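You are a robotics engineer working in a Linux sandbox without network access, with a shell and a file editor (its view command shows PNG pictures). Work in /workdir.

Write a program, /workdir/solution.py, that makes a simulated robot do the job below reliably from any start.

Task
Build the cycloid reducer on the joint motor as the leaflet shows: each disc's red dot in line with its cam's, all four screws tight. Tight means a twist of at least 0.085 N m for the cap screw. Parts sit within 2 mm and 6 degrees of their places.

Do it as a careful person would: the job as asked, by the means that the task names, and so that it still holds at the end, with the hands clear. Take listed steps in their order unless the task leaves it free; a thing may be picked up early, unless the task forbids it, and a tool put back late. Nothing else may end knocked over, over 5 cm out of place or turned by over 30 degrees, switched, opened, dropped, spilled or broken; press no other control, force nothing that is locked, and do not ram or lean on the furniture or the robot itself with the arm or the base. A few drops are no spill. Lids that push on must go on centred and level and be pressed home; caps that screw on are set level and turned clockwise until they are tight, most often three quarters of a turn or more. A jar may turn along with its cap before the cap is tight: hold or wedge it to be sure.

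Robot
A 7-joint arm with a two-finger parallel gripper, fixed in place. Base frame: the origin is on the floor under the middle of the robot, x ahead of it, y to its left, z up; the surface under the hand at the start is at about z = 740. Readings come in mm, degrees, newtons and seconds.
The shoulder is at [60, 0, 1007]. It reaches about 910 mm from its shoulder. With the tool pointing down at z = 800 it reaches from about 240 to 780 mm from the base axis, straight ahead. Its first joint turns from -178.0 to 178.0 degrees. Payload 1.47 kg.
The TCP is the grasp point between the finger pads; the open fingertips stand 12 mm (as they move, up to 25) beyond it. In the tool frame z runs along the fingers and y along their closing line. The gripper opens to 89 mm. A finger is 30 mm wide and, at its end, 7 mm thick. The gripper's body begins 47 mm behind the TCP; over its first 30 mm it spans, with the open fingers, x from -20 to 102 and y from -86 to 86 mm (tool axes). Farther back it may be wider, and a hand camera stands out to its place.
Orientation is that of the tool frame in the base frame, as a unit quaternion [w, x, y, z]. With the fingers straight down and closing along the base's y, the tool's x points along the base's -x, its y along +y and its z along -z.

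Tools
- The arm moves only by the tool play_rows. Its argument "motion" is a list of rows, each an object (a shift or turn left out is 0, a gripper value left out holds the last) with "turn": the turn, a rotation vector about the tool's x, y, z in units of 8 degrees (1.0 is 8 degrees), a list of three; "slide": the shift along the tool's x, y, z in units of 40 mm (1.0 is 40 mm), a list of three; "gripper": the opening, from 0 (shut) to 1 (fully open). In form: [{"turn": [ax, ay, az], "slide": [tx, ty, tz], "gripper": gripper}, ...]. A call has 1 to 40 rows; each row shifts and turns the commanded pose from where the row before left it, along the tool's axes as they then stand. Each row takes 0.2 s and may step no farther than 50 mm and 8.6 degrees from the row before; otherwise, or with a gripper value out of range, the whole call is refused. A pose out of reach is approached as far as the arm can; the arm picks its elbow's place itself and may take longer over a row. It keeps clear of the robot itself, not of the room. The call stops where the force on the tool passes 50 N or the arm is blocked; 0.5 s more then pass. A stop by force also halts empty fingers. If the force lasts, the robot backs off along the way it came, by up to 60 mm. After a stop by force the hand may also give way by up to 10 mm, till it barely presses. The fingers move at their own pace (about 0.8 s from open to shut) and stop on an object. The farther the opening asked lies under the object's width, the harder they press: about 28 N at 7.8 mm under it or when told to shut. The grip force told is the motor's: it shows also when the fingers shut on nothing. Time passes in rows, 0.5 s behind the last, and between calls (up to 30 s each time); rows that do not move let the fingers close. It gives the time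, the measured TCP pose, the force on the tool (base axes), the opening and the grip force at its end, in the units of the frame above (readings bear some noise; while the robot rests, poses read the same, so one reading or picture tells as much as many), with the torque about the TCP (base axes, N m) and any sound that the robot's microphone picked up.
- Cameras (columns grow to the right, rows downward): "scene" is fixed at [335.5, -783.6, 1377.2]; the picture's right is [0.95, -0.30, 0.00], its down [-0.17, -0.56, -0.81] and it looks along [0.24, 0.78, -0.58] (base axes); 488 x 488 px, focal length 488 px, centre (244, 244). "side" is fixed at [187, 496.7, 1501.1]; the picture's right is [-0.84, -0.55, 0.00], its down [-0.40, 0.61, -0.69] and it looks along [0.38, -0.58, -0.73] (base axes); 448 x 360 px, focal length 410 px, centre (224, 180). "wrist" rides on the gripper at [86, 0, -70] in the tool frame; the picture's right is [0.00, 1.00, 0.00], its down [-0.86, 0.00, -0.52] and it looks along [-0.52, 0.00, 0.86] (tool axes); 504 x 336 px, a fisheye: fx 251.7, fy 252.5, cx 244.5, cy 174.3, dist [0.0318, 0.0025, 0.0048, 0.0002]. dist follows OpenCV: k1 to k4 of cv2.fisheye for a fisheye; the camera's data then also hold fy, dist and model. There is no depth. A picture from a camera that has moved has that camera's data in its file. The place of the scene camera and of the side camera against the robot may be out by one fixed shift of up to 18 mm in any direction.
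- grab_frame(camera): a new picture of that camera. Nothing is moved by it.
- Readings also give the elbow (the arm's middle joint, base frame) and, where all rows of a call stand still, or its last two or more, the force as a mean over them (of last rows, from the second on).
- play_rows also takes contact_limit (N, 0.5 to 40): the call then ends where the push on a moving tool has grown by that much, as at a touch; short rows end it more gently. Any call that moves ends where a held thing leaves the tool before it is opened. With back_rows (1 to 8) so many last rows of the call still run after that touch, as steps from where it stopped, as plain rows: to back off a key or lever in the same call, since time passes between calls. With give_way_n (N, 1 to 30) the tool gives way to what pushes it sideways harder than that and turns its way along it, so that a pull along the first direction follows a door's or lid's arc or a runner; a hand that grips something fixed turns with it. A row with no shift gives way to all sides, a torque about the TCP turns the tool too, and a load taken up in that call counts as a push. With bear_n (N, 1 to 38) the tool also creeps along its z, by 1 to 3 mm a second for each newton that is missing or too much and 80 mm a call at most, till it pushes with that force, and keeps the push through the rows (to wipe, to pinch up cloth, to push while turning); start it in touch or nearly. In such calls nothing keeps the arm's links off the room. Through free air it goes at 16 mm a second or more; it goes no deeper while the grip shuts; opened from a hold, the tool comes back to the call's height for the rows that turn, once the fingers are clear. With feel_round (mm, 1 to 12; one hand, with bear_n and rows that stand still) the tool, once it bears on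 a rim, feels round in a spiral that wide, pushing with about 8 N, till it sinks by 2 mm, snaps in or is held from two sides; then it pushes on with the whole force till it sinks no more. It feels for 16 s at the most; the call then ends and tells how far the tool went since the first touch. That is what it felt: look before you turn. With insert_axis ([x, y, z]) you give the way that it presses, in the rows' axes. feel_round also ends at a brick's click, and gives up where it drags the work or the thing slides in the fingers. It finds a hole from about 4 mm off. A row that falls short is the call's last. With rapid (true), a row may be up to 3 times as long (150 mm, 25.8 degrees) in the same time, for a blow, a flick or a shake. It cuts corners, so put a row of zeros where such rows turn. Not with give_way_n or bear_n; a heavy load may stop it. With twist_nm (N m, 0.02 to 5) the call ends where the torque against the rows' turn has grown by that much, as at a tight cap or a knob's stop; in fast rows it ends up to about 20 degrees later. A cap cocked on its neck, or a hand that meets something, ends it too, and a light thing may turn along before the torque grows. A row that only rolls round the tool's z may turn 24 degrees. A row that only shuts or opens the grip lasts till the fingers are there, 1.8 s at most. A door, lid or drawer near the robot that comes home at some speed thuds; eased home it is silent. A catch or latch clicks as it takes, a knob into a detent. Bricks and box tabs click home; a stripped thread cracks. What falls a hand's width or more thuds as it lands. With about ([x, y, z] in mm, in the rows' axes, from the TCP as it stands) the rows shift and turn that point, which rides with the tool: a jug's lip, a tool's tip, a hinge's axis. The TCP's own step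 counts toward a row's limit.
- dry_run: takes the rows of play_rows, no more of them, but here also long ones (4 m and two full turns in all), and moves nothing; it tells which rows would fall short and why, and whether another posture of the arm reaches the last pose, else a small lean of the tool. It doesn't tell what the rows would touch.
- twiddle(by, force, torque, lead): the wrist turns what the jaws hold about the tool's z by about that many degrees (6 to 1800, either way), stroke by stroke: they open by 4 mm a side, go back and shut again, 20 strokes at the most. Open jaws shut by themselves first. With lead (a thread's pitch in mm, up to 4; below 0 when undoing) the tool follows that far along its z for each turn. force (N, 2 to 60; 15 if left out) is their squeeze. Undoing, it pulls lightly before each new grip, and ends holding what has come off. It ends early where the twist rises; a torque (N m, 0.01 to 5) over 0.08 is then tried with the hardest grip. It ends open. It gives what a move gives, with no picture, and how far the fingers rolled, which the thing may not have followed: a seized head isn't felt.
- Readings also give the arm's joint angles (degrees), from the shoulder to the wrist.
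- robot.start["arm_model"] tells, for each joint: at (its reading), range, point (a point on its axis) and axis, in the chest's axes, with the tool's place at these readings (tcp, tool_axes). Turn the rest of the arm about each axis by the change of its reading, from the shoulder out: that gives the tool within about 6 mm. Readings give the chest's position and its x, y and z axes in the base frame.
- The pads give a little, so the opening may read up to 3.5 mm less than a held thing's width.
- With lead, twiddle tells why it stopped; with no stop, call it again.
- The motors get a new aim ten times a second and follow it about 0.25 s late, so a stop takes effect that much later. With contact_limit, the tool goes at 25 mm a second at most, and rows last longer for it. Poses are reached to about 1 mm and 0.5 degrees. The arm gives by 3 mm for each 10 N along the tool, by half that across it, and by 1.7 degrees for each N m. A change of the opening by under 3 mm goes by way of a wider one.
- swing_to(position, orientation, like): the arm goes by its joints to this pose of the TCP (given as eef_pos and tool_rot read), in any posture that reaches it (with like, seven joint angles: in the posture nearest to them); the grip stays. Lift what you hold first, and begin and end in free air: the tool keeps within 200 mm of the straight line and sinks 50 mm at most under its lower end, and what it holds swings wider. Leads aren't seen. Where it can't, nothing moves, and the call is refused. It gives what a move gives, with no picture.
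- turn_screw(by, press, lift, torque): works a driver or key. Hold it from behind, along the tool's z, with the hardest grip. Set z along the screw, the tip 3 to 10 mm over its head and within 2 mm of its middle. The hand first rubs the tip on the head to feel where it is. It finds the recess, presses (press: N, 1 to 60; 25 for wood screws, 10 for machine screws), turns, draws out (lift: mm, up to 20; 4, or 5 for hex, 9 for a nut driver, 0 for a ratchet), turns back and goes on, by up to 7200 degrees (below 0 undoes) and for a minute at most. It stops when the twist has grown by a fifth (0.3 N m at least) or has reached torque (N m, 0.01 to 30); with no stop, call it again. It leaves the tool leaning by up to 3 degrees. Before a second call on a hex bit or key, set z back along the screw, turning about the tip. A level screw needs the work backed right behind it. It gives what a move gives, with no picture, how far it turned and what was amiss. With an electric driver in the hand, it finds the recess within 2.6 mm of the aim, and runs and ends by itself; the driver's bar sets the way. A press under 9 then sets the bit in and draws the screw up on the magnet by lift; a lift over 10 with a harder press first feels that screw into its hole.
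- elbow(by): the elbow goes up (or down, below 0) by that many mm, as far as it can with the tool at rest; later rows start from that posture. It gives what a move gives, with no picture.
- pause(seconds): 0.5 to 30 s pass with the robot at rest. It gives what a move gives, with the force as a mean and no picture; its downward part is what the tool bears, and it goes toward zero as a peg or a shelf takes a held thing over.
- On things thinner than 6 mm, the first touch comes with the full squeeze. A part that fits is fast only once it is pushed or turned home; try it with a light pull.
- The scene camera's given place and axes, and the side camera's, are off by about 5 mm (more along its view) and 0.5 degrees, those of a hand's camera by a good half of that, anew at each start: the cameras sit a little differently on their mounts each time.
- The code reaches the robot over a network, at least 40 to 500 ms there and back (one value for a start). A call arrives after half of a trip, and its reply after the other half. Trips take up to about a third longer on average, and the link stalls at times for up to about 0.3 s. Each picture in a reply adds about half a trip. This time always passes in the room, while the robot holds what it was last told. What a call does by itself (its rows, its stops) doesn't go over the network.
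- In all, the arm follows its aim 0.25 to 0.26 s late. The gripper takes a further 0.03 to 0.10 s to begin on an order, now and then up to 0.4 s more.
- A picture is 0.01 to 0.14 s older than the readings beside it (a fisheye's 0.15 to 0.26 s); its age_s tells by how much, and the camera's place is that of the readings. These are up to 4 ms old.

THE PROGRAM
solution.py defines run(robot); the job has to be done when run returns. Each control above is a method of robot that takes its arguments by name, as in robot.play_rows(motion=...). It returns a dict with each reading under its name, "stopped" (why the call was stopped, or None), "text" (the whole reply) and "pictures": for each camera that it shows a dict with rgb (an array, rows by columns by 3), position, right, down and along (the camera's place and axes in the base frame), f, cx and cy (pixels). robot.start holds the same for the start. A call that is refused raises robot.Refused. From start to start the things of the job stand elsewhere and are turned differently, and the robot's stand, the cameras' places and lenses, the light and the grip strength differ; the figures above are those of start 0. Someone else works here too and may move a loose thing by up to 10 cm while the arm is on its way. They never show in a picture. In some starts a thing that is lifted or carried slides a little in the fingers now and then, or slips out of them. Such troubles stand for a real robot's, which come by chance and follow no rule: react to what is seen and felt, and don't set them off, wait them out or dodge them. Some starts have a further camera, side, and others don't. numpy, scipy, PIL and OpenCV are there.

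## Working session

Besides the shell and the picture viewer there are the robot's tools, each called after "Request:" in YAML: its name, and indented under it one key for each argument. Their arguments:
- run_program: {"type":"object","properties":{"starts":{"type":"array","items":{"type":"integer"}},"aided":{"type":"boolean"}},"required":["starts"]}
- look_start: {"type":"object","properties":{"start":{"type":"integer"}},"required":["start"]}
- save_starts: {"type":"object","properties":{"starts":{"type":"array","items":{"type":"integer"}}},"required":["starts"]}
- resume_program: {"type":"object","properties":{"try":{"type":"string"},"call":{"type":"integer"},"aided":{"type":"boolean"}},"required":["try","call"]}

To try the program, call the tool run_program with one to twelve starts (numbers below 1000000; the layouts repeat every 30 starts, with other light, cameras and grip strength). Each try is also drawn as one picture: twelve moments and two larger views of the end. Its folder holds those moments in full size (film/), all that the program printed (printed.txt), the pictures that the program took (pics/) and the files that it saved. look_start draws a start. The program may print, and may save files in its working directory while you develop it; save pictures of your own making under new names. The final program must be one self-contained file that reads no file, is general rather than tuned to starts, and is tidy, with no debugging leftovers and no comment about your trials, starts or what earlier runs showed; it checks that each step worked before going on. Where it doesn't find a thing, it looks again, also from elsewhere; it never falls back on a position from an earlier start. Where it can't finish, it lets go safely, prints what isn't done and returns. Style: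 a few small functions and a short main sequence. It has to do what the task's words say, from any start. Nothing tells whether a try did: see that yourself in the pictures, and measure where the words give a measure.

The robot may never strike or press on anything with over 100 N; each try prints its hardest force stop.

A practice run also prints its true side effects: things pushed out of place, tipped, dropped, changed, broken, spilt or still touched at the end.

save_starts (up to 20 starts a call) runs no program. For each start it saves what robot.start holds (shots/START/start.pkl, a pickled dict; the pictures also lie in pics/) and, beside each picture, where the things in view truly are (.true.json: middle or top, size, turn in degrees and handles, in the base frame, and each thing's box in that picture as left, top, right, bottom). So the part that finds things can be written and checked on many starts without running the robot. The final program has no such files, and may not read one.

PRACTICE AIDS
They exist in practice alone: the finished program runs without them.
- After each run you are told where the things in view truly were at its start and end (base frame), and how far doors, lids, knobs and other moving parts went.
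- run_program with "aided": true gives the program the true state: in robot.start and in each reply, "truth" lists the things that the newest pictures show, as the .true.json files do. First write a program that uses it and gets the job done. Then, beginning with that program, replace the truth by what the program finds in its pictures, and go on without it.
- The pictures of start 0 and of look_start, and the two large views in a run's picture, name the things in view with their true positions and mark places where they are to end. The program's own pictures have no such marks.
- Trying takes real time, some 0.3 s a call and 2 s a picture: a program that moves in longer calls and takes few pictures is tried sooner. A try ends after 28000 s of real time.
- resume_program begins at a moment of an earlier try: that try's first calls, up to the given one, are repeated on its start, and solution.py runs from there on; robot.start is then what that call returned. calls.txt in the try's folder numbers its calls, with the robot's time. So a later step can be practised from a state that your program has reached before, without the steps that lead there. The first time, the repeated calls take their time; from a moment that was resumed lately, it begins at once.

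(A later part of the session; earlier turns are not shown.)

```bash
cd /workdir; cat src/a.py src/b.py src/c.py
```

```text
"""Builds the cycloid reducer on the joint motor. Lengths are in mm, angles in degrees."""
from collections import namedtuple
from contextlib import contextmanager, suppress
from itertools import product

import cv2
import numpy as np
from scipy.ndimage import map_coordinates
from scipy.optimize import least_squares
from scipy.spatial.transform import Rotation

TABLE, PLATE, CLEAR = 740.0, 802.0, 868.0       # heights: table top, motor plate, above everything
SHOULDER = np.array([60.0, 0.0, 1007.0])
CAMERA = np.array([86.0, 0.0, -70.0])           # in the tool frame
UP = np.array([0.0, 0.0, 1.0])
CELL = 1.5                                      # of the plans of the table
MIDWAY = TABLE + 35                             # at which later pictures are laid over earlier ones
LEVELS = np.arange(TABLE, CLEAR + 10, 3)        # at which dropped parts are looked for
TILTS = (-42, 60)                               # beyond these the camera or the wrist meets the table
SLANTS = ((0, 0), (0, 9), (0, -9), (15, -12), (25, -12), (35, -12), (48, -12), (60, -12))   # tilt, place on the pads

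# rim: radius and height of a round edge; width, tips: the grip and its height; period: the part's symmetry;
# body: cylinders (radius, from, to); waists: (height, width) of the grips on it when it has tipped over
Kind = namedtuple('Kind', 'name count radius height rim width tips period body waists')
COVER = Kind('cover', 1, 58, 54, (26, 53.5), 52, 45.5, 90, ((52, 0, 43), (26, 43, 54)), ((50, 52),))
FLANGE = Kind('flange', 1, 25, 55, (25, 30.5), 24, 38, 90, ((25, 19, 31), (12, 31, 55)), ((25, 50), (45, 24)))
BEARING = Kind('bearing', 1, 20, 10, (17.6, 9.5), 40, 3.5, 1, ((20, 0, 10),), ((5, 40),))
BRASS = Kind('brass cam', 1, 10, 10, (10, 9.5), 20, 2, 360, ((10, 0, 10),), ((5, 20),))
BLACK = BRASS._replace(name='black cam')
DISC = Kind('disc', 2, 31, 10, (10.3, 10.3), 59.3, 2, 360, ((29, 0, 10),), ((5, 59.3),))
ROLLER = Kind('roller', 8, 6, 44, (5.7, 43.5), 12, 33, 180, ((6, 0, 44),), ((35, 12), (22, 12)))
SCREW = Kind('screw', 4, 5, 56, (4.5, 55.5), 10, 48, 1, ((3, 0, 50), (5, 50, 56)), ((53, 10), (28, 6)))
LYING_ROLLER = ROLLER._replace(radius=22)

Part = namedtuple('Part', 'kind xy z turn lean score')      # its middle; a leaning one's foot points along turn
Pose = namedtuple('Pose', 'tcp heading tilt')
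Grasp = namedtuple('Grasp', 'cost pose opening part use rest')  # use: fit, stand or lay; rest: tilt to set it down
Hold = namedtuple('Hold', 'kind width rims turn use rest')  # rims: in the tool frame; turn: from the hand's heading
Seat = namedtuple('Seat', 'kind xy turn entry foot')


class Mishap(Exception):
    """A step went wrong in a way that another attempt may mend."""


class Stuck(Exception):
    """The job can't go on."""


# ---------------------------------------------------------------- geometry

def unit(angle):
    return np.stack([np.cos(np.radians(angle)), np.sin(np.radians(angle))], -1)


def bearing_of(vector):
    return np.degrees(np.arctan2(vector[1], vector[0]))


def wrap(angle, period=360):
    return (angle + period / 2) % period - period / 2


def azimuth(point):
    return bearing_of(point[:2] - SHOULDER[:2])


def apart(points, point):
    return np.linalg.norm(points[..., :2] - point[:2], axis=-1)


def at(xy, z):
    xy = np.asarray(xy, float)
    return np.concatenate([xy[..., :2], np.broadcast_to(z, xy.shape[:-1])[..., None]], -1)


def around(count, start=0.0):
    return unit(start + np.arange(count) * 360 / count)


def hand_axes(heading, tilt=0.0):
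    """Fingers down, the camera's side towards heading, the fingers tilted to that side."""
    return Rotation.from_euler('ZYX', [heading, -tilt, 180], degrees=True).as_matrix()


def eye_pose(eye, heading, tilt):
    return Pose(eye - hand_axes(heading, tilt) @ CAMERA, heading, tilt)


def raised(pose, rise):
    return pose._replace(tcp=pose.tcp + rise * UP)


def standing(kind, xy, foot, turn=0.0, score=np.inf):
    return Part(kind, xy, foot + kind.height / 2, turn, 0.0, score)


def rims(part):
    """The middles of a part's foot and top, then points round its edges."""
    kind = part.kind
    points = [at((0, 0), 0), at((0, 0), kind.height),
              *(at(radius * around(12), end) for radius, *ends in kind.body for end in ends)]
    return at(part.xy, part.z) + (kind.height / 2 * UP - np.vstack(points)) @ hand_axes(part.turn, part.lean).T


def finger_reach(opening):
    """How far the fingertips stand beyond the TCP."""
    return np.sqrt(56.7 ** 2 - ((opening - 17) / 2) ** 2) - 31.7


def hand_points(opening):
    """Points on the undersides of the fingers, the gripper, its camera and the wrist."""
    side, tip = opening / 2, finger_reach(opening)
    faces = [(-15, 15, side, side + 7, tip), (-15, 15, side, side + 13, tip - 15), (-15, 15, side, side + 18, tip - 35),
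             (-8, 8, side, side + 32, tip - 52), (-8, 8, side, side + 45, tip - 68), (-22, 22, 0, 50, -47),
             (-37, 37, 0, 50, -62), (76, 112, 0, 15, -58), (-57, 0, 0, 18, -77), (-55, 55, 0, 55, -125)]
    return np.array([(x, sign * y, z) for x0, x1, y0, y1, z in faces for sign in (-1, 1)
                     for x in np.linspace(x0, x1, 5) for y in np.linspace(y0, y1, 3)])


def overreach(pose):
    """1 where the pose is too far for the arm, -1 where it is too near, else 0."""
    down = hand_axes(pose.heading, pose.tilt)[:, 2]
    wrist = pose.tcp - 246.8 * down - SHOULDER
    span = np.hypot(wrist @ down, np.linalg.norm(np.cross(wrist, down)) - 76)
    return int(span > 628) - int(span < 170)


def within_reach(pose):
    while overreach(pose):
        pose = pose._replace(tcp=pose.tcp - 2 * overreach(pose) * at(unit(azimuth(pose.tcp)), 0))
    return pose


# ---------------------------------------------------------------- pictures

class View:
    """A picture with its camera; mount is the camera's small turn and shift on its seat."""

    def __init__(self, picture, mount, opening=None, pose=None):
        self.picture, self.mount, self.opening, self.pose = picture, mount, opening, pose
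        self.clear = picture['rgb'].max(2) > 0
        if opening is not None:
            row, column = np.indices(self.clear.shape)
            aside = abs(column - picture['cx'])
            self.clear &= (row < 190) | (row < 315) & ((aside < 0.9 * opening) | (aside > opening + row - 165))

    def place(self):
        axes = np.column_stack([self.picture[name] for name in ('right', 'down', 'along')])
        turn = Rotation.from_rotvec(self.mount[:3], degrees=True).as_matrix()
        return self.picture['position'] + axes @ self.mount[3:], axes @ turn

    def project(self, points):
        lens, (eye, axes) = self.picture, self.place()
        x, y, z = np.moveaxis((points - eye) @ axes, -1, 0)
        scale = 1 / np.maximum(z, 1e-3)
        if 'dist' in lens:
            off_axis = np.hypot(x, y) + 1e-9
            angle = np.arctan2(off_axis, z)
            scale = angle * np.polyval([*lens['dist'][::-1], 1], angle ** 2) / off_axis
        return np.stack([lens['f'] * x * scale + lens['cx'],
                         lens.get('fy', lens['f']) * y * scale + lens['cy']], -1)

    def mask(self, xy, radius, *ends):
        """Takes an upright cylinder out of sight."""
        hull = cv2.convexHull(np.int32(self.project(np.vstack([at(xy + radius * around(12), z) for z in ends]))))
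        self.clear = cv2.fillConvexPoly(np.uint8(self.clear), hull, 0) > 0

    def sample(self, points):
        """The colours at a table of points, and which of them are in sight."""
        pixels = np.float32(self.project(points))
        colour = cv2.remap(np.float32(self.picture['rgb']), pixels, None, cv2.INTER_CUBIC, None, cv2.BORDER_REPLICATE)
        return colour.clip(0), cv2.remap(np.uint8(self.clear), pixels, None, cv2.INTER_NEAREST) > 0


def tones(colour):
    """Brightness, warmth (red over blue) and redness (against yellow), as logarithms."""
    red, green, blue = np.moveaxis(np.log(np.float32(colour) + 8), -1, 0)
    return np.array([(red + green + blue) / 3, red - blue, red - 2 * green + blue])


def grid(middle, half, step=CELL):
    line = np.arange(-half, half + step / 2, step)
    return np.stack(np.meshgrid(middle[0] + line, middle[1] + line), -1)


def disc(outer, inner=-1.0):
    distance = np.linalg.norm(grid((0, 0), np.ceil(outer / CELL) * CELL), axis=2)
    return np.uint8((distance <= outer) & (distance > inner))


def ring(plan, outer, inner=-1.0):
    """Mean of a plan over a ring round each cell."""
    kernel = disc(outer, inner)
    return cv2.filter2D(np.float32(plan), -1, kernel / kernel.sum())


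def opened(mask, radius):
    """The mask without what is narrower than a disc."""
    return np.uint8(depth(depth(mask) <= radius) <= radius) & np.uint8(mask)


def largest(mask):
    """The largest patch of a mask."""
    _, patches, sizes, _ = cv2.connectedComponentsWithStats(mask)
    return np.uint8(patches == np.r_[0, sizes[1:, -1]].argmax()) & mask


def depth(mask):
    """How far each cell lies inside a mask."""
    return CELL * cv2.distanceTransform(np.uint8(mask), cv2.DIST_L2, cv2.DIST_MASK_PRECISE)


def beside(plan, offsets):
    """The values of a plan at these offsets from each cell."""
    return np.array([cv2.warpAffine(plan, np.float32([[1, 0, -x], [0, 1, -y]]), plan.shape[::-1],
                                    borderMode=cv2.BORDER_REPLICATE) for x, y in np.array(offsets) / CELL])


def blend(views, cells, z, score=lambda *planes: np.array(planes), doubt=1e-4):
    """Mean over the views of a score of their tones at height z; views from straight above count most."""
    total, weight = 0, doubt
    for view in views:
        eye = view.place()[0]
        colour, seen = view.sample(at(cells, z))
        share = seen * np.exp(-2 * ((cells - eye[:2]) ** 2).sum(2) / (eye[2] - z) ** 2)
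        total, weight = total + share * score(*tones(colour)), weight + share
    return np.float32(total / weight)


def edge_offsets(view, middle, z, radius, span):
    """In 36 directions, how far outside a level circle the sharpest edge lies."""
    offsets = np.arange(-span - 0.3, span + 0.35, 0.1)
    colour = np.sqrt(view.sample(at(middle + (radius + offsets[:, None]) * around(36)[:, None], z))[0] + 10)
    vivid = cv2.GaussianBlur(2 * colour - colour.mean(2, keepdims=True), (0, 1), 3)
    return offsets[3 + np.linalg.norm(np.gradient(vivid, axis=1), axis=2)[:, 3:-3].argmax(1)]


def fit_circle(view, middle, z, radius, reach=1.5):
    """Middle of a level round edge near the one given."""
    for span in (reach, 1.0, 1.0):
        edge = edge_offsets(view, middle, z, radius, span)
        fit = least_squares(lambda q: around(36) @ q[:2] + q[2] - edge, np.zeros(3), loss='cauchy', f_scale=0.3)
        middle = middle + fit.x[:2]
    return middle


def roundness(view, middle, z, radius):
    """The share of a level circle along which there is an edge."""
    edge = edge_offsets(view, middle, z, radius, 3.0)
    return max(np.mean(abs(edge - offset) < 0.45) for offset in np.arange(-1, 1.1, 0.25))


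def find_circle(view, middle, z, radius):
    """Middle of a level round edge that may lie some mm off."""
    fits = [fit_circle(view, start, z, radius, 2.5) for start in (middle, *(middle + 3.5 * around(6)))]
    return max(fits, key=lambda xy: roundness(view, xy, z, radius))


def fit_holes(view, middle, turn, z, circle, radius):
    """Middle and turn of four holes on a circle."""
    for reach in (2.0, 1.0):
        holes = np.array([fit_circle(view, hole, z, radius, reach) for hole in middle + circle * around(4, turn)])
        middle = holes.mean(0)
        turn += np.mean(wrap(bearing_of((holes - middle).T) - turn, 90))
    return middle, turn


def dot_bearing(view, middle, z, radius):
    """The way from middle to a red dot about that far from it."""
    cells = grid(middle, radius + 4, 0.25)
    red, green, _ = np.moveaxis(cv2.GaussianBlur(view.sample(at(cells, z))[0], (0, 0), 2), 2, 0)
    redness = red - green
    band = abs(apart(cells, middle) - radius) < 1.5
    near = apart(cells, cells[band][redness[band].argmax()]) < 4
    weight = (redness[near] - (redness[band].max() + np.median(redness[band])) / 2).clip(0)
    return bearing_of(weight @ cells[near] / weight.sum() - middle)


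# ---------------------------------------------------------------- the motor

def table_direction(view):
    """Azimuth of the middle of the blue table top."""
    light, warm, _ = tones(view.picture['rgb'])
    white = np.median(warm[light > np.percentile(light, 75)])
    angles = np.arange(-150.0, 150.0)
    colour, seen = view.sample(at(SHOULDER[:2] + np.arange(330, 830, 5)[:, None, None] * unit(angles), TABLE))
    blue = seen & (tones(colour)[1] < white - 0.12)
    return np.percentile(angles[np.nonzero(blue)[1]], [3, 97]).mean()


def hole_pattern(dark, count, radius):
    """Per cell, the score and turn of a ring of dark holes with light between them."""
    turns = np.linspace(0, 360 / count, 12, endpoint=False)
    scores = np.array([np.sort(beside(dark, radius * around(count, turn)), 0)[:count // 3].mean(0)
                       - beside(dark, radius * around(count, turn + 180 / count)).mean(0) for turn in turns])
    return scores.max(0), turns[scores.argmax(0)]


def pits(light, warm, red):
    return cv2.morphologyEx(ring(light, 3), cv2.MORPH_BLACKHAT, disc(9)).clip(0, 0.25)


def find_plate(views, cells):
    """Middle of the eight holes in the motor's plate, the way to its red dot, and a score."""
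    score, turn = hole_pattern(blend(views, cells, PLATE, pits, 0.1), 8, 35)
    best = np.unravel_index(score.argmax(), score.shape)
    ways = turn[best] + np.arange(0, 360, 45)
    rim = cells[best] + np.arange(41, 47)[:, None, None] * unit(np.ravel(ways[:, None] + np.arange(-4, 5)))
    return cells[best], ways[blend(views, rim, PLATE)[2].max(0).argmax() // 9], score.max()


def plate_holes(middle, turn):
    """Roller holes, then screw holes."""
    return middle + np.vstack([35 * around(8, turn), 53.03 * around(4, turn + 45)])


def calibrate(views, middle, turn):
    """Fits the plate's place and the hand camera's mount (shared by the views) to the plate's holes."""
    mount, radii, z = views[0].mount, [6.9] * 8 + [3.6] * 4, PLATE - 0.7
    state = np.r_[mount, middle, turn]

    def misfit(q):
        mount[:] = q[:6]
        holes = at(plate_holes(q[6:8], q[8])[:count], z)
        errors = [view.project(holes) - found for view, found in zip(views, pixels)]
        return np.r_[np.ravel(errors) / 0.3, q[:3] / 0.3, q[3:6] / 3]

    for count, reach in ((8, 2.5), (12, 1.5), (12, 1.0)):
        pixels = []
        for view in views:
            holes = plate_holes(state[6:8], state[8])[:count]
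            if count == 8:
                holes += find_plate([view], grid(middle, 60))[0] - middle
            found = [fit_circle(view, hole, z, radius, reach) for hole, radius in zip(holes, radii)]
            pixels.append(view.project(at(found, z)))
        state = least_squares(misfit, state, loss='soft_l1').x
    return state[6:8], state[8], 0.3 * np.median(abs(misfit(state)))


# ---------------------------------------------------------------- the arm

class Arm:
    """The robot's calls, with the last readings and what the hand holds."""

    def __init__(self, robot):
        self.robot, self.mount, self.hold, self.squeeze = robot, np.zeros(6), None, 0
        self.read(robot.start)

    def read(self, reply):
        w, x, y, z = reply['tool_rot']
        self.reply, self.tcp, self.width = reply, np.array(reply['eef_pos'], float), reply['grip_width']
        self.axes = Rotation.from_quat([x, y, z, w]).as_matrix()
        self.heading = bearing_of(self.axes[:2, 1]) + 90
        self.tilt = np.degrees(np.arctan2(self.axes[2, 0], -self.axes[2, 2]))

    def call(self, control, **arguments):
        """Runs a control that moves the arm; tells why it was stopped, if it was."""
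        try:
            self.read(control(**arguments))
        except self.robot.Refused as refusal:
            raise Mishap(f'a move was refused ({refusal})') from None
        return self.reply['stopped'] or ''

    def play(self, rows, **options):
        stopped, hold = self.call(self.robot.play_rows, motion=rows, **options), self.hold
        if hold and (self.width < hold.width - 3 or 'left the tool' in stopped):
            self.call(self.robot.play_rows, motion=[{}] * 4)
            pinched = self.width > self.squeeze + 2
            self.hold = hold._replace(width=self.width, use='lay', rest=0) if pinched else None
            raise Mishap(f'the {hold.kind.name} slipped {"in" if pinched else "out of"} the fingers')
        return stopped

    def move(self, pose, opening=None, step=45, rest=0, **options):
        """Goes in a straight line, rolling the way that keeps the last joint in its range."""
        tcp, heading, tilt = within_reach(pose)
        rolled = azimuth(self.tcp) - self.reply['joint angles'][6] / 4
        first = rolled + wrap(self.heading - rolled)
        last = azimuth(tcp) + wrap(heading - azimuth(tcp))
        way, askew = tcp - self.tcp, Rotation.from_matrix(hand_axes(first, self.tilt).T @ self.axes).as_rotvec()
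        swing = np.hypot(last - first, tilt - self.tilt) + np.degrees(np.linalg.norm(askew))
        count = int(max(np.linalg.norm(way) / step, swing / 8)) + 1
        rows, axes = [], self.axes
        for share in np.arange(1, count + 1) / count:
            after = hand_axes(first + share * (last - first), self.tilt + share * (tilt - self.tilt))
            after = after @ Rotation.from_rotvec((1 - share) * askew).as_matrix()
            rows.append({'slide': (way @ axes / count / 40).tolist(),
                         'turn': (Rotation.from_matrix(axes.T @ after).as_rotvec(degrees=True) / 8).tolist()})
            axes = after
        if opening is not None:
            rows[0]['gripper'] = float(np.clip(opening / 89, 0, 1))
        rows += [{}] * rest
        return any(self.play(rows[i:i + 40], **options) for i in range(0, len(rows), 40))

    def lift(self, rise, **options):
        return self.move(Pose(self.tcp + rise * UP, self.heading, self.tilt), **options)

    def travel(self, pose, opening=None, **options):
        """Goes to a pose by a way above everything on the table, from another posture if it falls short."""
        height = CLEAR + 26
        if self.hold:
            hanging = [self.hold.rims @ hand_axes(0, tilt)[2] for tilt in (self.tilt, min(self.tilt, 20), pose.tilt)]
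            height = max(height, CLEAR - np.min(hanging))
        for twisted in (abs(self.reply['joint angles'][2]) > 70 and not self.hold, True):
            if twisted:
                self.unwind(azimuth(pose.tcp))
            if self.tcp[2] < height - 5:
                self.lift(height - self.tcp[2])
            if self.tilt > 40:      # turning with the wrist stretched out would flip it
                self.move(Pose(self.tcp, self.heading, 20))
            if pose.tcp[2] < height - 5:
                self.move(pose._replace(tcp=at(pose.tcp, height)), opening)
                if apart(self.tcp, within_reach(pose).tcp) > 30:
                    continue
            if self.move(pose, opening, **options):
                raise Mishap('the hand met something on its way')
            if np.linalg.norm(self.tcp - within_reach(pose).tcp) < 10:
                break

    def settle(self, pose):
        """Takes out the error that a move leaves."""
        for gain in (1, 1 / 2, 1 / 3, 1 / 4):
            self.move(pose._replace(tcp=self.tcp + gain * (pose.tcp - self.tcp)))
            if apart(self.tcp, pose.tcp) < 0.35:
                break

    def lower(self, pose, margin, step=4, limit=5):
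        """Feels its way down to a pose, centring that far above it; tells whether it touched."""
        if self.move(raised(pose, margin), step=5, contact_limit=5):
            return True
        self.settle(raised(pose, margin))
        return self.move(pose, step=step, contact_limit=limit)

    def grip(self, opening):
        self.hold, self.squeeze = None, float(np.clip(opening, 0, 89))
        self.play([{'gripper': self.squeeze / 89}])

    def twiddle(self, by, force=20, torque=0.1):
        """Turns a screw with the fingers; tells whether the twist rose to that torque."""
        self.hold = None
        return 'torque asked for' in self.call(self.robot.twiddle, by=by, force=force, torque=torque, lead=0.3)

    def unwind(self, way):
        """Takes the posture with the elbow up and the camera outwards, well above the table."""
        self.lift(max(0, 1000 - self.tcp[2]))
        if abs(self.tilt) > 30 or self.tcp[2] < 990:
            self.move(Pose(at(self.tcp, max(1000, self.tcp[2])), self.heading, 0))
        for aim in (way, way + 15, way - 15, way + 35, way - 35):
            x, y, z, w = Rotation.from_matrix(hand_axes(aim)).as_quat().tolist()
            with suppress(Mishap):
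                self.call(self.robot.swing_to, position=at(SHOULDER[:2] + 400 * unit(aim), 1030).tolist(),
                          orientation=[w, x, y, z], like=[aim, 0, 0, 110, 0, 70, 0])
                return

    def look(self):
        picture = self.robot.grab_frame(camera='wrist')['pictures']['wrist']
        return View(picture, self.mount, self.width, Pose(self.tcp, self.heading, self.tilt))

    def look_from(self, pose, opening=89):
        self.travel(pose, opening, rest=2)
        return self.look()
```

```bash
cd /workdir; cat src/d.py src/s.py
```

```text
# ---------------------------------------------------------------- finding the parts

def bare_table(table):
    return lambda light, warm, red: (abs(warm - table[1] + 0.205) < 0.295) & (light > table[0] - 1)


def pale_spots(table):
    def score(light, warm, red):
        pale = ring(warm + light / 2, 2)
        steel = (ring(abs(red - table[2] - 0.05), 4.5) < 0.12) & (ring(light, 4) > table[0] - 0.35)
        return (steel * (ring(pale, 4.5) - np.sort(beside(pale, 9.5 * around(12)), 0)[-4])).clip(-0.05, 0.18)
    return score


def dark_spots(light, warm, red):
    return (np.sort(beside(light, 9 * around(12)), 0)[4] - ring(light, 4)).clip(0, 1)


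def bars(plan, bare):
    """Per cell, the score and the way of a bright bar like a roller on the bare table."""
    turns, scores = np.arange(0, 180, 7.5), []
    for turn in turns:
        sides = 10 * around(2, turn + 90)
        ridge = np.minimum(plan - beside(plan, sides).max(0), beside(bare, sides).min(0))
        along = beside(ridge, np.outer([*np.linspace(-17, 17, 5), -30, 30], unit(turn)))
        scores.append(np.sort(along[:5], 0)[:2].mean(0) - along[5:].max(0).clip(0))
    return np.max(scores, 0), turns[np.argmax(scores, 0)]


def likeness(views, cells, table, bare):
    """For each kind, how much each cell looks like the middle of one (1 is just enough); the lying rollers' ways."""
    light, warm, red = blend(views, cells, TABLE + 10)
    flange_warm, collar_light = blend(views, cells, TABLE + 31)[1], blend(views, cells, TABLE + 54)[0]
    holes = hole_pattern(-ring(light, 3), 4, 18.4)[0]
    pale_bars, ways = bars(ring(warm + light / 2, 3), bare)
    spots = blend(views, cells, TABLE + 44, pale_spots(table), 0.1)
    return ways, {
        COVER: (ring(collar_light, 40, 23) - ring(collar_light, 19)) / 0.7,
        FLANGE: (ring(flange_warm, 34, 28) - ring(flange_warm, 24)) / 0.35,
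        BEARING: (ring(red, 18, 14) - np.maximum(ring(red, 10), ring(red, 26, 22))) / 0.15,
        BRASS: np.minimum(ring(red, 18, 13) - ring(red, 9), ring(warm, 9) - ring(warm, 18, 13)) / 0.08,
        BLACK: np.minimum(ring(light, 17, 13) - ring(light, 9), 6 * (ring(red, 9, 3) - ring(red, 17, 12))) / 0.42,
        DISC: np.minimum(holes, 3 * (ring(warm, 27, 12) - ring(warm, 38, 33))) / 0.24,
        LYING_ROLLER: pale_bars / 0.22,
        ROLLER: (ring(spots, 3) - 0.7 * ring(beside(spots, 15 * around(24)).max(0).clip(0), 2)) / 0.04,
        SCREW: blend(views, cells, TABLE + 60, dark_spots, 0.1) / 0.55}


def scan(views, cells, table, room):
    """The loose parts in sight where there is room for them, and how surely each cell is bare table."""
    bare = blend(views, cells, TABLE + 4, bare_table(table), 0.1)
    sight = depth(blend(views, cells, TABLE + 30, lambda *_: 1.0, 0.1) > 0.4)
    ways, scores = likeness(views, cells, table, bare)
    parts = []
    for kind, score in scores.items():
        score = score * (sight > kind.radius + 8)
        if kind is not SCREW:
            score *= ring(bare, kind.radius + 15, kind.radius + 3) > 0.25
        for _ in range(kind.count + 3 * (kind.count > 2)):
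            score *= room > min(0.7 * kind.radius, 15)
            best = np.unravel_index(score.argmax(), score.shape)
            if score[best] < 1:
                break
            parts.append(Part(ROLLER, cells[best], TABLE + 6, ways[best], 90, score[best]) if kind is LYING_ROLLER
                         else standing(kind, cells[best], TABLE + 4 * (kind is SCREW), score=score[best]))
            room = np.minimum(room, apart(cells, cells[best]) - kind.radius)
    return parts, bare


def measure(view, kind, xy, foot, locate=find_circle):
    """Middle and turn of a part that stands at about xy."""
    z, turn = foot + kind.rim[1], 0.0
    xy = locate(view, xy, z, kind.rim[0])
    if kind in (BRASS, BLACK):
        turn = dot_bearing(view, xy, z, 6.4)
    elif kind is DISC:
        xy, turn = fit_holes(view, xy, dot_bearing(view, xy, z, 22) + 45, z, 18.4, 4.8)
        turn -= 45
    elif kind is COVER:
        light = tones(view.sample(at(xy + 53 * around(360).reshape(4, 90, 2), z - 10))[0])[0].sum(0)
        xy, turn = fit_holes(view, xy, np.argmin(light + np.roll(light, 2) + np.roll(light, -2)), z - 10, 53, 3.6)
        turn -= 45
    return xy, turn


def pin_turn(view, foot, heading):
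    """Turn of a held flange, from the pins that show past its rim against the table."""
    cells = grid(foot, 30, 0.3)
    light, warm, _ = tones(view.sample(at(cells, foot[2] + 1))[0])
    ahead = (cells - foot[:2]) @ unit(heading) > 5
    beyond = ahead & (abs(apart(cells, foot) - 25) < 3)
    light, warm = light - np.median(light[beyond]), warm - np.median(warm[beyond])
    shown = ahead & (cv2.erode(np.uint8(warm > -0.15), np.ones((5, 5))) > 0)
    cells, odd = cells[shown], (abs(light) + abs(warm))[shown].clip(0, 0.15)

    def score(turn):
        gap = np.min([apart(cells, pin) for pin in foot[:2] + 18.4 * around(4, turn + 45)], 0)
        return (odd[gap < 2.5] - odd[abs(gap - 4.5) < 1.5].mean()).sum() / np.sqrt((gap < 2.5).sum() + 30)
    return max(np.arange(0, 90, 0.5), key=score)


# ---------------------------------------------------------------- finding a part that has fallen

def novelty(kind, new, old, table):
    """How surely each point has changed, and to the colour of this kind of part."""
    shift = new - old
    shift -= np.median(shift.reshape(3, -1), 1)[:, None]
    light, warm, _ = new - table[:, None]
    if kind in (BLACK, SCREW, COVER):
        return np.minimum(-shift[0] / 0.3 - 0.3, -light / 0.2 - 1.5).clip(0, 1)
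    hue = -warm / 0.15 - 1 if kind is FLANGE else warm / 0.06 - 0.5
    return np.minimum(np.linalg.norm(shift.T / [0.25, 0.1, 0.1], axis=1) - 0.3, hue).clip(0, 1)


def changes(kind, pairs, cells, table):
    """For each pair of a later and an earlier view: its eye, and per cell the novelty and the weight it has."""
    for new, old in pairs:
        (colour, seen), (before, known) = new.sample(at(cells, MIDWAY)), old.sample(at(cells, MIDWAY))
        eye, seen, plan = new.place()[0], seen & known, np.zeros(cells.shape, np.float32)
        share = np.exp(-(apart(cells[seen], eye) / (eye[2] - MIDWAY)) ** 2)
        plan[seen] = np.c_[share * novelty(kind, tones(colour[seen]), tones(before[seen]), table), share]
        yield eye, plan


def agreement(plans, cells):
    """Per level and cell, how far the views agree on a change there."""
    volume = np.zeros((len(LEVELS), *cells.shape[:2]), np.float32)
    for level, z in zip(volume, LEVELS):
        total = 0
        for eye, plan in plans:
            scale, under = (eye[2] - z) / (eye[2] - MIDWAY), (eye[:2] - cells[0, 0]) / CELL
            total += cv2.warpAffine(plan, np.c_[scale * np.eye(2), (1 - scale) * under], plan.shape[1::-1])
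        level[:] = total[..., 0] / (total[..., 1] + 0.2)
    return volume


def probes(kind, random):
    """Points just inside and just outside a part's surface, in its own frame."""
    points = random.uniform(-1, 1, (20000, 3)) * [kind.radius + 6, kind.radius + 6, kind.height / 2 + 6]
    out, up = np.hypot(*points.T[:2]), kind.height / 2 - points[:, 2]
    beyond = np.min([np.max([out - radius, low - up, up - high], 0) for radius, low, high in kind.body], 0)
    return points[(beyond > -4) & (beyond < -0.5)][:200], points[(beyond > 1.5) & (beyond < 5.5)][:300]


def part_axes(states):
    return Rotation.from_euler('ZYX', states[:, 3:] @ [[1, 0, 0], [0, -1, 0]] + [0, 0, 180], degrees=True).as_matrix()


def best_state(score, places, count, random):
    """The (x, y, z, turn, lean) that scores best, by a random search from these places that narrows."""
    states = np.c_[places, random.uniform(0, 1, (len(places), 2)) * [360, 180]]
    for spread in np.geomspace(8, 0.3, 16):
        scores = np.concatenate([score(batch) for batch in np.array_split(states, len(states) // 200)])
        best = states[np.argsort(scores)[-int(5 + count * spread / 60):]]
        states = np.vstack([best, random.choice(best, count) + random.normal(0, spread, (count, 5)) * [1, 1, 1, 3, 3]])
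    return best[-1]


def fit_outline(kind, plans, cells, middle, random):
    """The state of a part near middle whose outline in each view best covers the change."""
    rays = []
    for eye, plan in plans:
        under = eye + (middle - eye) * (eye[2] - MIDWAY) / (eye[2] - middle[2])
        near = (apart(cells, under) < np.hypot(kind.radius, kind.height / 2) + 20) & (plan[..., 1] > 0.15)
        rays.append(np.c_[np.tile(eye, (near.sum(), 1)), at(cells[near], MIDWAY) - eye, plan[near] @ [1, -0.45]])
    eyes, ways, gains = np.split(np.float32(random.permutation(np.vstack(rays))[:4000]), [3, 6], 1)

    def score(states):
        axes, covered = np.float32(part_axes(states)), 0
        (x, y, z), (dx, dy, dz) = (np.moveaxis(v @ axes, -1, 0) for v in (eyes - np.float32(states[:, None, :3]), ways))
        for radius, *ends in kind.body:
            one, other = ((kind.height / 2 - end - z) / dz for end in ends)
            t = np.clip(-(x * dx + y * dy) / (dx ** 2 + dy ** 2), np.minimum(one, other), np.maximum(one, other))
            covered = np.maximum(covered, (radius + 0.5 - np.hypot(x + t * dx, y + t * dy)).clip(0, 1))
        return covered @ gains[:, 0]

    return best_state(score, random.normal(middle, 6, (4000, 3)), 600, random)


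def fit_stray(kind, plans, cells, ceiling):
    """The part whose place and lean best explain the changes."""
    random, volume = np.random.default_rng(0), agreement(plans, cells)
    inside, outside = probes(kind, random)
    corner, steps = at(cells[0, 0], TABLE), np.array([CELL, CELL, LEVELS[1] - LEVELS[0]])

    def read(plan, points):
        return map_coordinates(plan, ((points - corner) / steps).T[plan.ndim - 1::-1], order=1, mode='nearest')

    def score(states):
        axes = part_axes(states).swapaxes(1, 2)
        within, without = (states[:, None, :3] + points @ axes for points in (inside, outside))
        low = within[..., 2].min(1) - 1
        afloat = np.maximum(TABLE - low, low - read(ceiling, states[:, :3]))
        return read(volume, within).mean(0) - read(volume, without).mean(0) - afloat.clip(0) / 50

    low_enough = LEVELS[:, None, None] < ceiling + kind.radius + 20
    likely = np.argwhere(low_enough & (volume >= volume.max(where=low_enough, initial=0) / 4))
    weight = volume[tuple(likely.T)].astype(float) ** 4 + 1e-12
    seeds = random.choice(likely, 8000, p=weight / weight.sum())
    state = best_state(score, corner + seeds[:, ::-1] * steps, 1500, random)
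    x, y, z, turn, lean = fit_outline(kind, plans, cells, state[:3], random) if kind is FLANGE else state
    lean = wrap(lean, 180 * len(kind.body))
    turn, lean = wrap(turn + 180 * (lean < 0)), abs(lean)
    level_rod = kind in (ROLLER, SCREW) and abs(lean - 89) < 8
    return Part(kind, np.array([x, y]), z, turn, 89 if level_rod else lean, score(state[None])[0])
```

```bash
cd /workdir; cat src/t.py
```

```text
# ---------------------------------------------------------------- the bench

class Bench:
    """What is known of the table: the motor, the heights of the fixed things, the parts, earlier pictures."""

    def __init__(self, arm):
        self.arm, self.sweeps, self.socket, self.built, self.motor_views, self.felt = arm, 0, None, [], [], TABLE
        self.way = table_direction(View(arm.robot.start['pictures']['scene'], np.zeros(6)))
        self.cells = grid(SHOULDER[:2] + 520 * unit(self.way), 560)
        self.table_views = self.find_motor()
        self.table = np.median(blend(self.table_views, grid(self.motor, 150, 5), TABLE).reshape(3, -1), 1)
        self.map_table(self.table_views)
        self.first_parts = list(self.parts)
        for view in self.table_views:
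            view.mask(self.motor, 66, PLATE, CLEAR - 8)

    def sweep(self):
        """Pictures of the whole table, each time from other places."""
        shift, self.sweeps = (0, -8, 8, -4, 4)[self.sweeps % 5], self.sweeps + 1
        self.arm.unwind(self.way)
        return [self.arm.look_from(Pose(at(SHOULDER[:2] + (radius + 3 * shift) * unit(way), 940), way, tilt), 0)
                for radius, tilt, first, count in ((305, 8, -58, 6), (455, 15, 50, 6), (600, 28, -42, 7))
                for way in self.way + shift + np.linspace(first, -first, count)]

    def find_motor(self):
        """Finds the motor's plate, and tunes the hand camera on it."""
        for _ in range(3):
            views = self.sweep()
            middle, turn, score = find_plate(views, self.cells)
            if score < 0.1:
                continue
            close = []
            for heading, ahead, aside, z, tilt in (
                    (0, 0, 0, 1040, 15), (0, 0, 70, 970, 15), (0, 60, 0, 960, 0), (0, 0, -70, 970, 15),
                    (110, 15, 60, 970, 12), (110, 15, -50, 970, 12), (-110, 15, 50, 970, 12), (-110, 15, -60, 970, 12)):
                heading += azimuth(middle)
                eye = at(middle + ahead * unit(heading) + aside * unit(heading + 90), z)
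                self.arm.move(eye_pose(eye, heading, tilt), 89, rest=2)
                close.append(self.arm.look())
            self.motor, self.turn, misfit = calibrate(close, *find_plate(close[:1], grid(middle, 70))[:2])
            if misfit < 0.5:
                return views
        raise Stuck('the motor was not found')

    def room(self, cells):
        return np.minimum(apart(cells, self.motor) - 56, 870 - apart(cells, SHOULDER))

    def map_table(self, views):
        """Maps the table top and the heights of the racks, the leaflet, the key and the motor; lists the parts."""
        parts, bare = scan(views, self.cells, self.table, self.room(self.cells))
        open_table = largest(opened(bare > 0.3, 8))
        self.top = cv2.fillConvexPoly(0 * open_table, cv2.convexHull(cv2.findNonZero(open_table)), 1) > 0
        far = apart(self.cells, SHOULDER) > apart(self.motor, SHOULDER) + 60
        leaflet = largest(opened((open_table == 0) & far, 30))
        orange = blend(views, self.cells, 855, lambda light, warm, red: warm > self.table[1] + 0.5, 0.02) > 0.4
        self.key = cv2.dilate(largest(opened(orange & (depth(self.top) > 60), 5)), disc(10))
        self.usable = (depth(leaflet == 0) > 6) & (depth(~self.top) < 8)
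        self.parts = [part for part in parts if self.usable[self.index(part.xy)]]
        fixed = (bare < 0.3) & self.top
        for part in self.parts:
            fixed &= (part.kind is SCREW) | (apart(self.cells, part.xy) > apart(rims(part), part.xy).max() + 3)
        fixed = opened(fixed, 5)
        off_motor = abs((self.cells - self.motor) @ around(4, self.turn).T).max(2)
        self.heights = TABLE + np.max([
            np.where(off_motor < 70, 8, 25) * fixed, 1.5 * depth(leaflet), 125 * self.key,
            *(32 * fixed * (apart(self.cells, part.xy) < 35) for part in self.parts if part.kind is SCREW),
            (PLATE - TABLE) * (off_motor < 47), 92 * (off_motor < 6)], 0)

    def chart(self, views, cells, room=np.inf):
        """The parts that these views show."""
        parts = scan(views, cells, self.table, np.minimum(self.room(cells), room))[0]
        return [part for part in parts if self.usable[self.index(part.xy)]]

    def index(self, points):
        """The rows and columns of the cells under these points."""
        steps = np.rint((points[..., 1::-1] - self.cells[0, 0, ::-1]) / CELL)
        return tuple(steps.astype(int).clip(0, len(self.cells) - 1).T)

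    def forget(self, part):
        self.parts = [other for other in self.parts if other is not part]

    def note_touch(self):
        """Marks as in the way what the fingertips have come down on."""
        arm = self.arm
        for side in (-1, 1):
            tip = arm.tcp + arm.axes @ [0, side * (arm.width / 2 + 3), finger_reach(arm.width)]
            self.felt = np.maximum(self.felt, tip[2] * (apart(self.cells, tip) < 8))

    def relief(self):
        """The heights with the loose and the built-in parts."""
        heights = np.maximum(self.heights, self.felt)
        for part in self.parts + self.built:
            reach = apart(rims(part), part.xy).max() if part.lean else part.kind.radius
            heights = np.maximum(heights, rims(part)[:, 2].max() * (apart(self.cells, part.xy) < reach))
        return heights

    def safest(self, choices):
        """Of some (cost, pose, opening, ...), the best that the arm reaches with the hand clear of everything."""
        heights, blur = self.relief(), np.vstack([radius * around(8, 15 * radius) for radius in (2, 4, 7)])

        def total(choice):
            cost, pose, opening = choice[:3]
            roll = abs(wrap(pose.heading - azimuth(pose.tcp)))
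            if overreach(pose) or overreach(raised(pose, 50)) or roll > 140:
                return np.inf
            points = pose.tcp + hand_points(opening) @ hand_axes(pose.heading, pose.tilt).T
            hits = (heights[self.index(points[:, None, :2] + blur)] > np.maximum(points[:, 2] - 1, TABLE)).mean(0)
            return cost + roll / 3000 + hits.max() + hits.sum() / 50

        best = min(choices, key=total, default=None)
        if best is None or total(best) == np.inf:
            raise Mishap('a part is out of reach')
        return best

    def free_spot(self, near):
        """A bare place in easy reach."""
        room = depth(self.top & (self.relief() == TABLE))
        worth = room.clip(0, 90) - apart(self.cells, near) / 20 - abs(apart(self.cells, SHOULDER) - 500).clip(110)
        return self.cells[np.unravel_index(worth.argmax(), worth.shape)]

    def look_round(self, xy):
        """Brings the list of parts up to date round a place."""
        way, tilt = azimuth(xy), np.interp(apart(xy, SHOULDER), (400, 750), (12, 25))
        views = [self.arm.look_from(eye_pose(at(xy + aside * unit(way + 90), 1000), way, tilt)) for aside in (50, -50)]
        cells = grid(xy, 150)
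        found = self.chart(views, cells, 80 - apart(cells, xy))
        self.parts = found + [old for old in self.parts
                              if apart(old.xy, xy) > 60 or old.kind in (ROLLER, SCREW) and not old.lean
                              if all(apart(old.xy, new.xy) > (23 if new.lean else 10) for new in found)]

    def look_down(self, xy, top):
        """A picture from straight above a place, from as low as is safe."""
        choices = [(z / 2000 + tilt / 1000 + apart(pose.tcp, within_reach(pose).tcp) / 200, within_reach(pose), 89)
                   for z in (max(top + 135, 915), 950, 1000) for tilt in (18, 28) for turn in (0, -50, 50, -100, 100)
                   for pose in [eye_pose(at(xy, z), azimuth(xy) + turn, tilt)]]
        return self.arm.look_from(self.safest(choices)[1])

    def examine(self, part):
        """The part as measured from close by, or None if it doesn't stand there."""
        if part.lean:
            return part
        kind, foot = part.kind, part.z - part.kind.height / 2
        view = self.look_down(part.xy, foot + kind.height)
        xy, turn = measure(view, kind, part.xy, foot)
        self.forget(part)
        if roundness(view, xy, foot + kind.rim[1], kind.rim[0]) > (0.6 if kind is FLANGE else 0.38):
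            self.parts.append(part._replace(xy=xy, turn=turn))
            return self.parts[-1]

    def find(self, kind):
        """A part of this kind, as just seen and measured."""
        def known():
            return [part for part in self.parts if part.kind is kind]

        for again in (False, True):
            if again:
                self.parts = self.chart(self.sweep(), self.cells)
            for _ in range(6):
                if not known():
                    break
                guess = max(known(), key=lambda part: part.score).xy
                self.look_round(guess)
                part = min(known(), key=lambda part: apart(part.xy, guess), default=None)
                if part and apart(part.xy, guess) < 25 and (part := self.examine(part)):
                    return part
        raise Mishap(f'no {kind.name} was found')

    def note_motor(self):
        """Pictures of the motor as it is now, to compare later ones with."""
        way, places = azimuth(self.motor), ((130, 100, 34), (50, 100, 5), (-50, 100, 5), (-130, 100, 34), (0, 0, 18))
        self.motor_views = [self.arm.look_from(eye_pose(at(self.motor + out * unit(way + side), 1000), way, tilt))
                            for side, out, tilt in places]

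    def search(self, kind):
        """Takes the earlier pictures anew; gives a part of this kind that has come to lie amiss, if there is one."""
        self.arm.unwind(self.way)
        before = self.table_views + self.motor_views
        views = [self.arm.look_from(view.pose, view.opening) for view in before]
        found = self.chart(views, self.cells)
        missed = [old for old in self.parts
                  if not old.lean and all(new.lean or apart(old.xy, new.xy) > 10 for new in found)]
        self.parts = found + missed
        for part in found + missed:
            moved = all(apart(part.xy, first.xy) > 6 for first in self.first_parts if first.kind is part.kind)
            doubtful = moved or part.kind is kind or any(part is old for old in missed)
            if doubtful and not part.lean and (part := self.examine(part)):
                for view in views:
                    view.mask(part.xy, part.kind.radius + 3, TABLE, rims(part)[:, 2].max() + 3)
        ceiling = cv2.dilate(np.float32(np.where(self.key, TABLE, self.relief())), disc(15)) * self.usable
        stray = fit_stray(kind, list(changes(kind, zip(views, before), self.cells, self.table)), self.cells, ceiling)
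        missing = sum(part.kind is kind for part in self.parts + self.built) < kind.count
        if stray.score > (0.15 if missing else 0.38):
            self.parts = [part for part in self.parts if not part.lean or apart(part.xy, stray.xy) > 12]
            return stray
```

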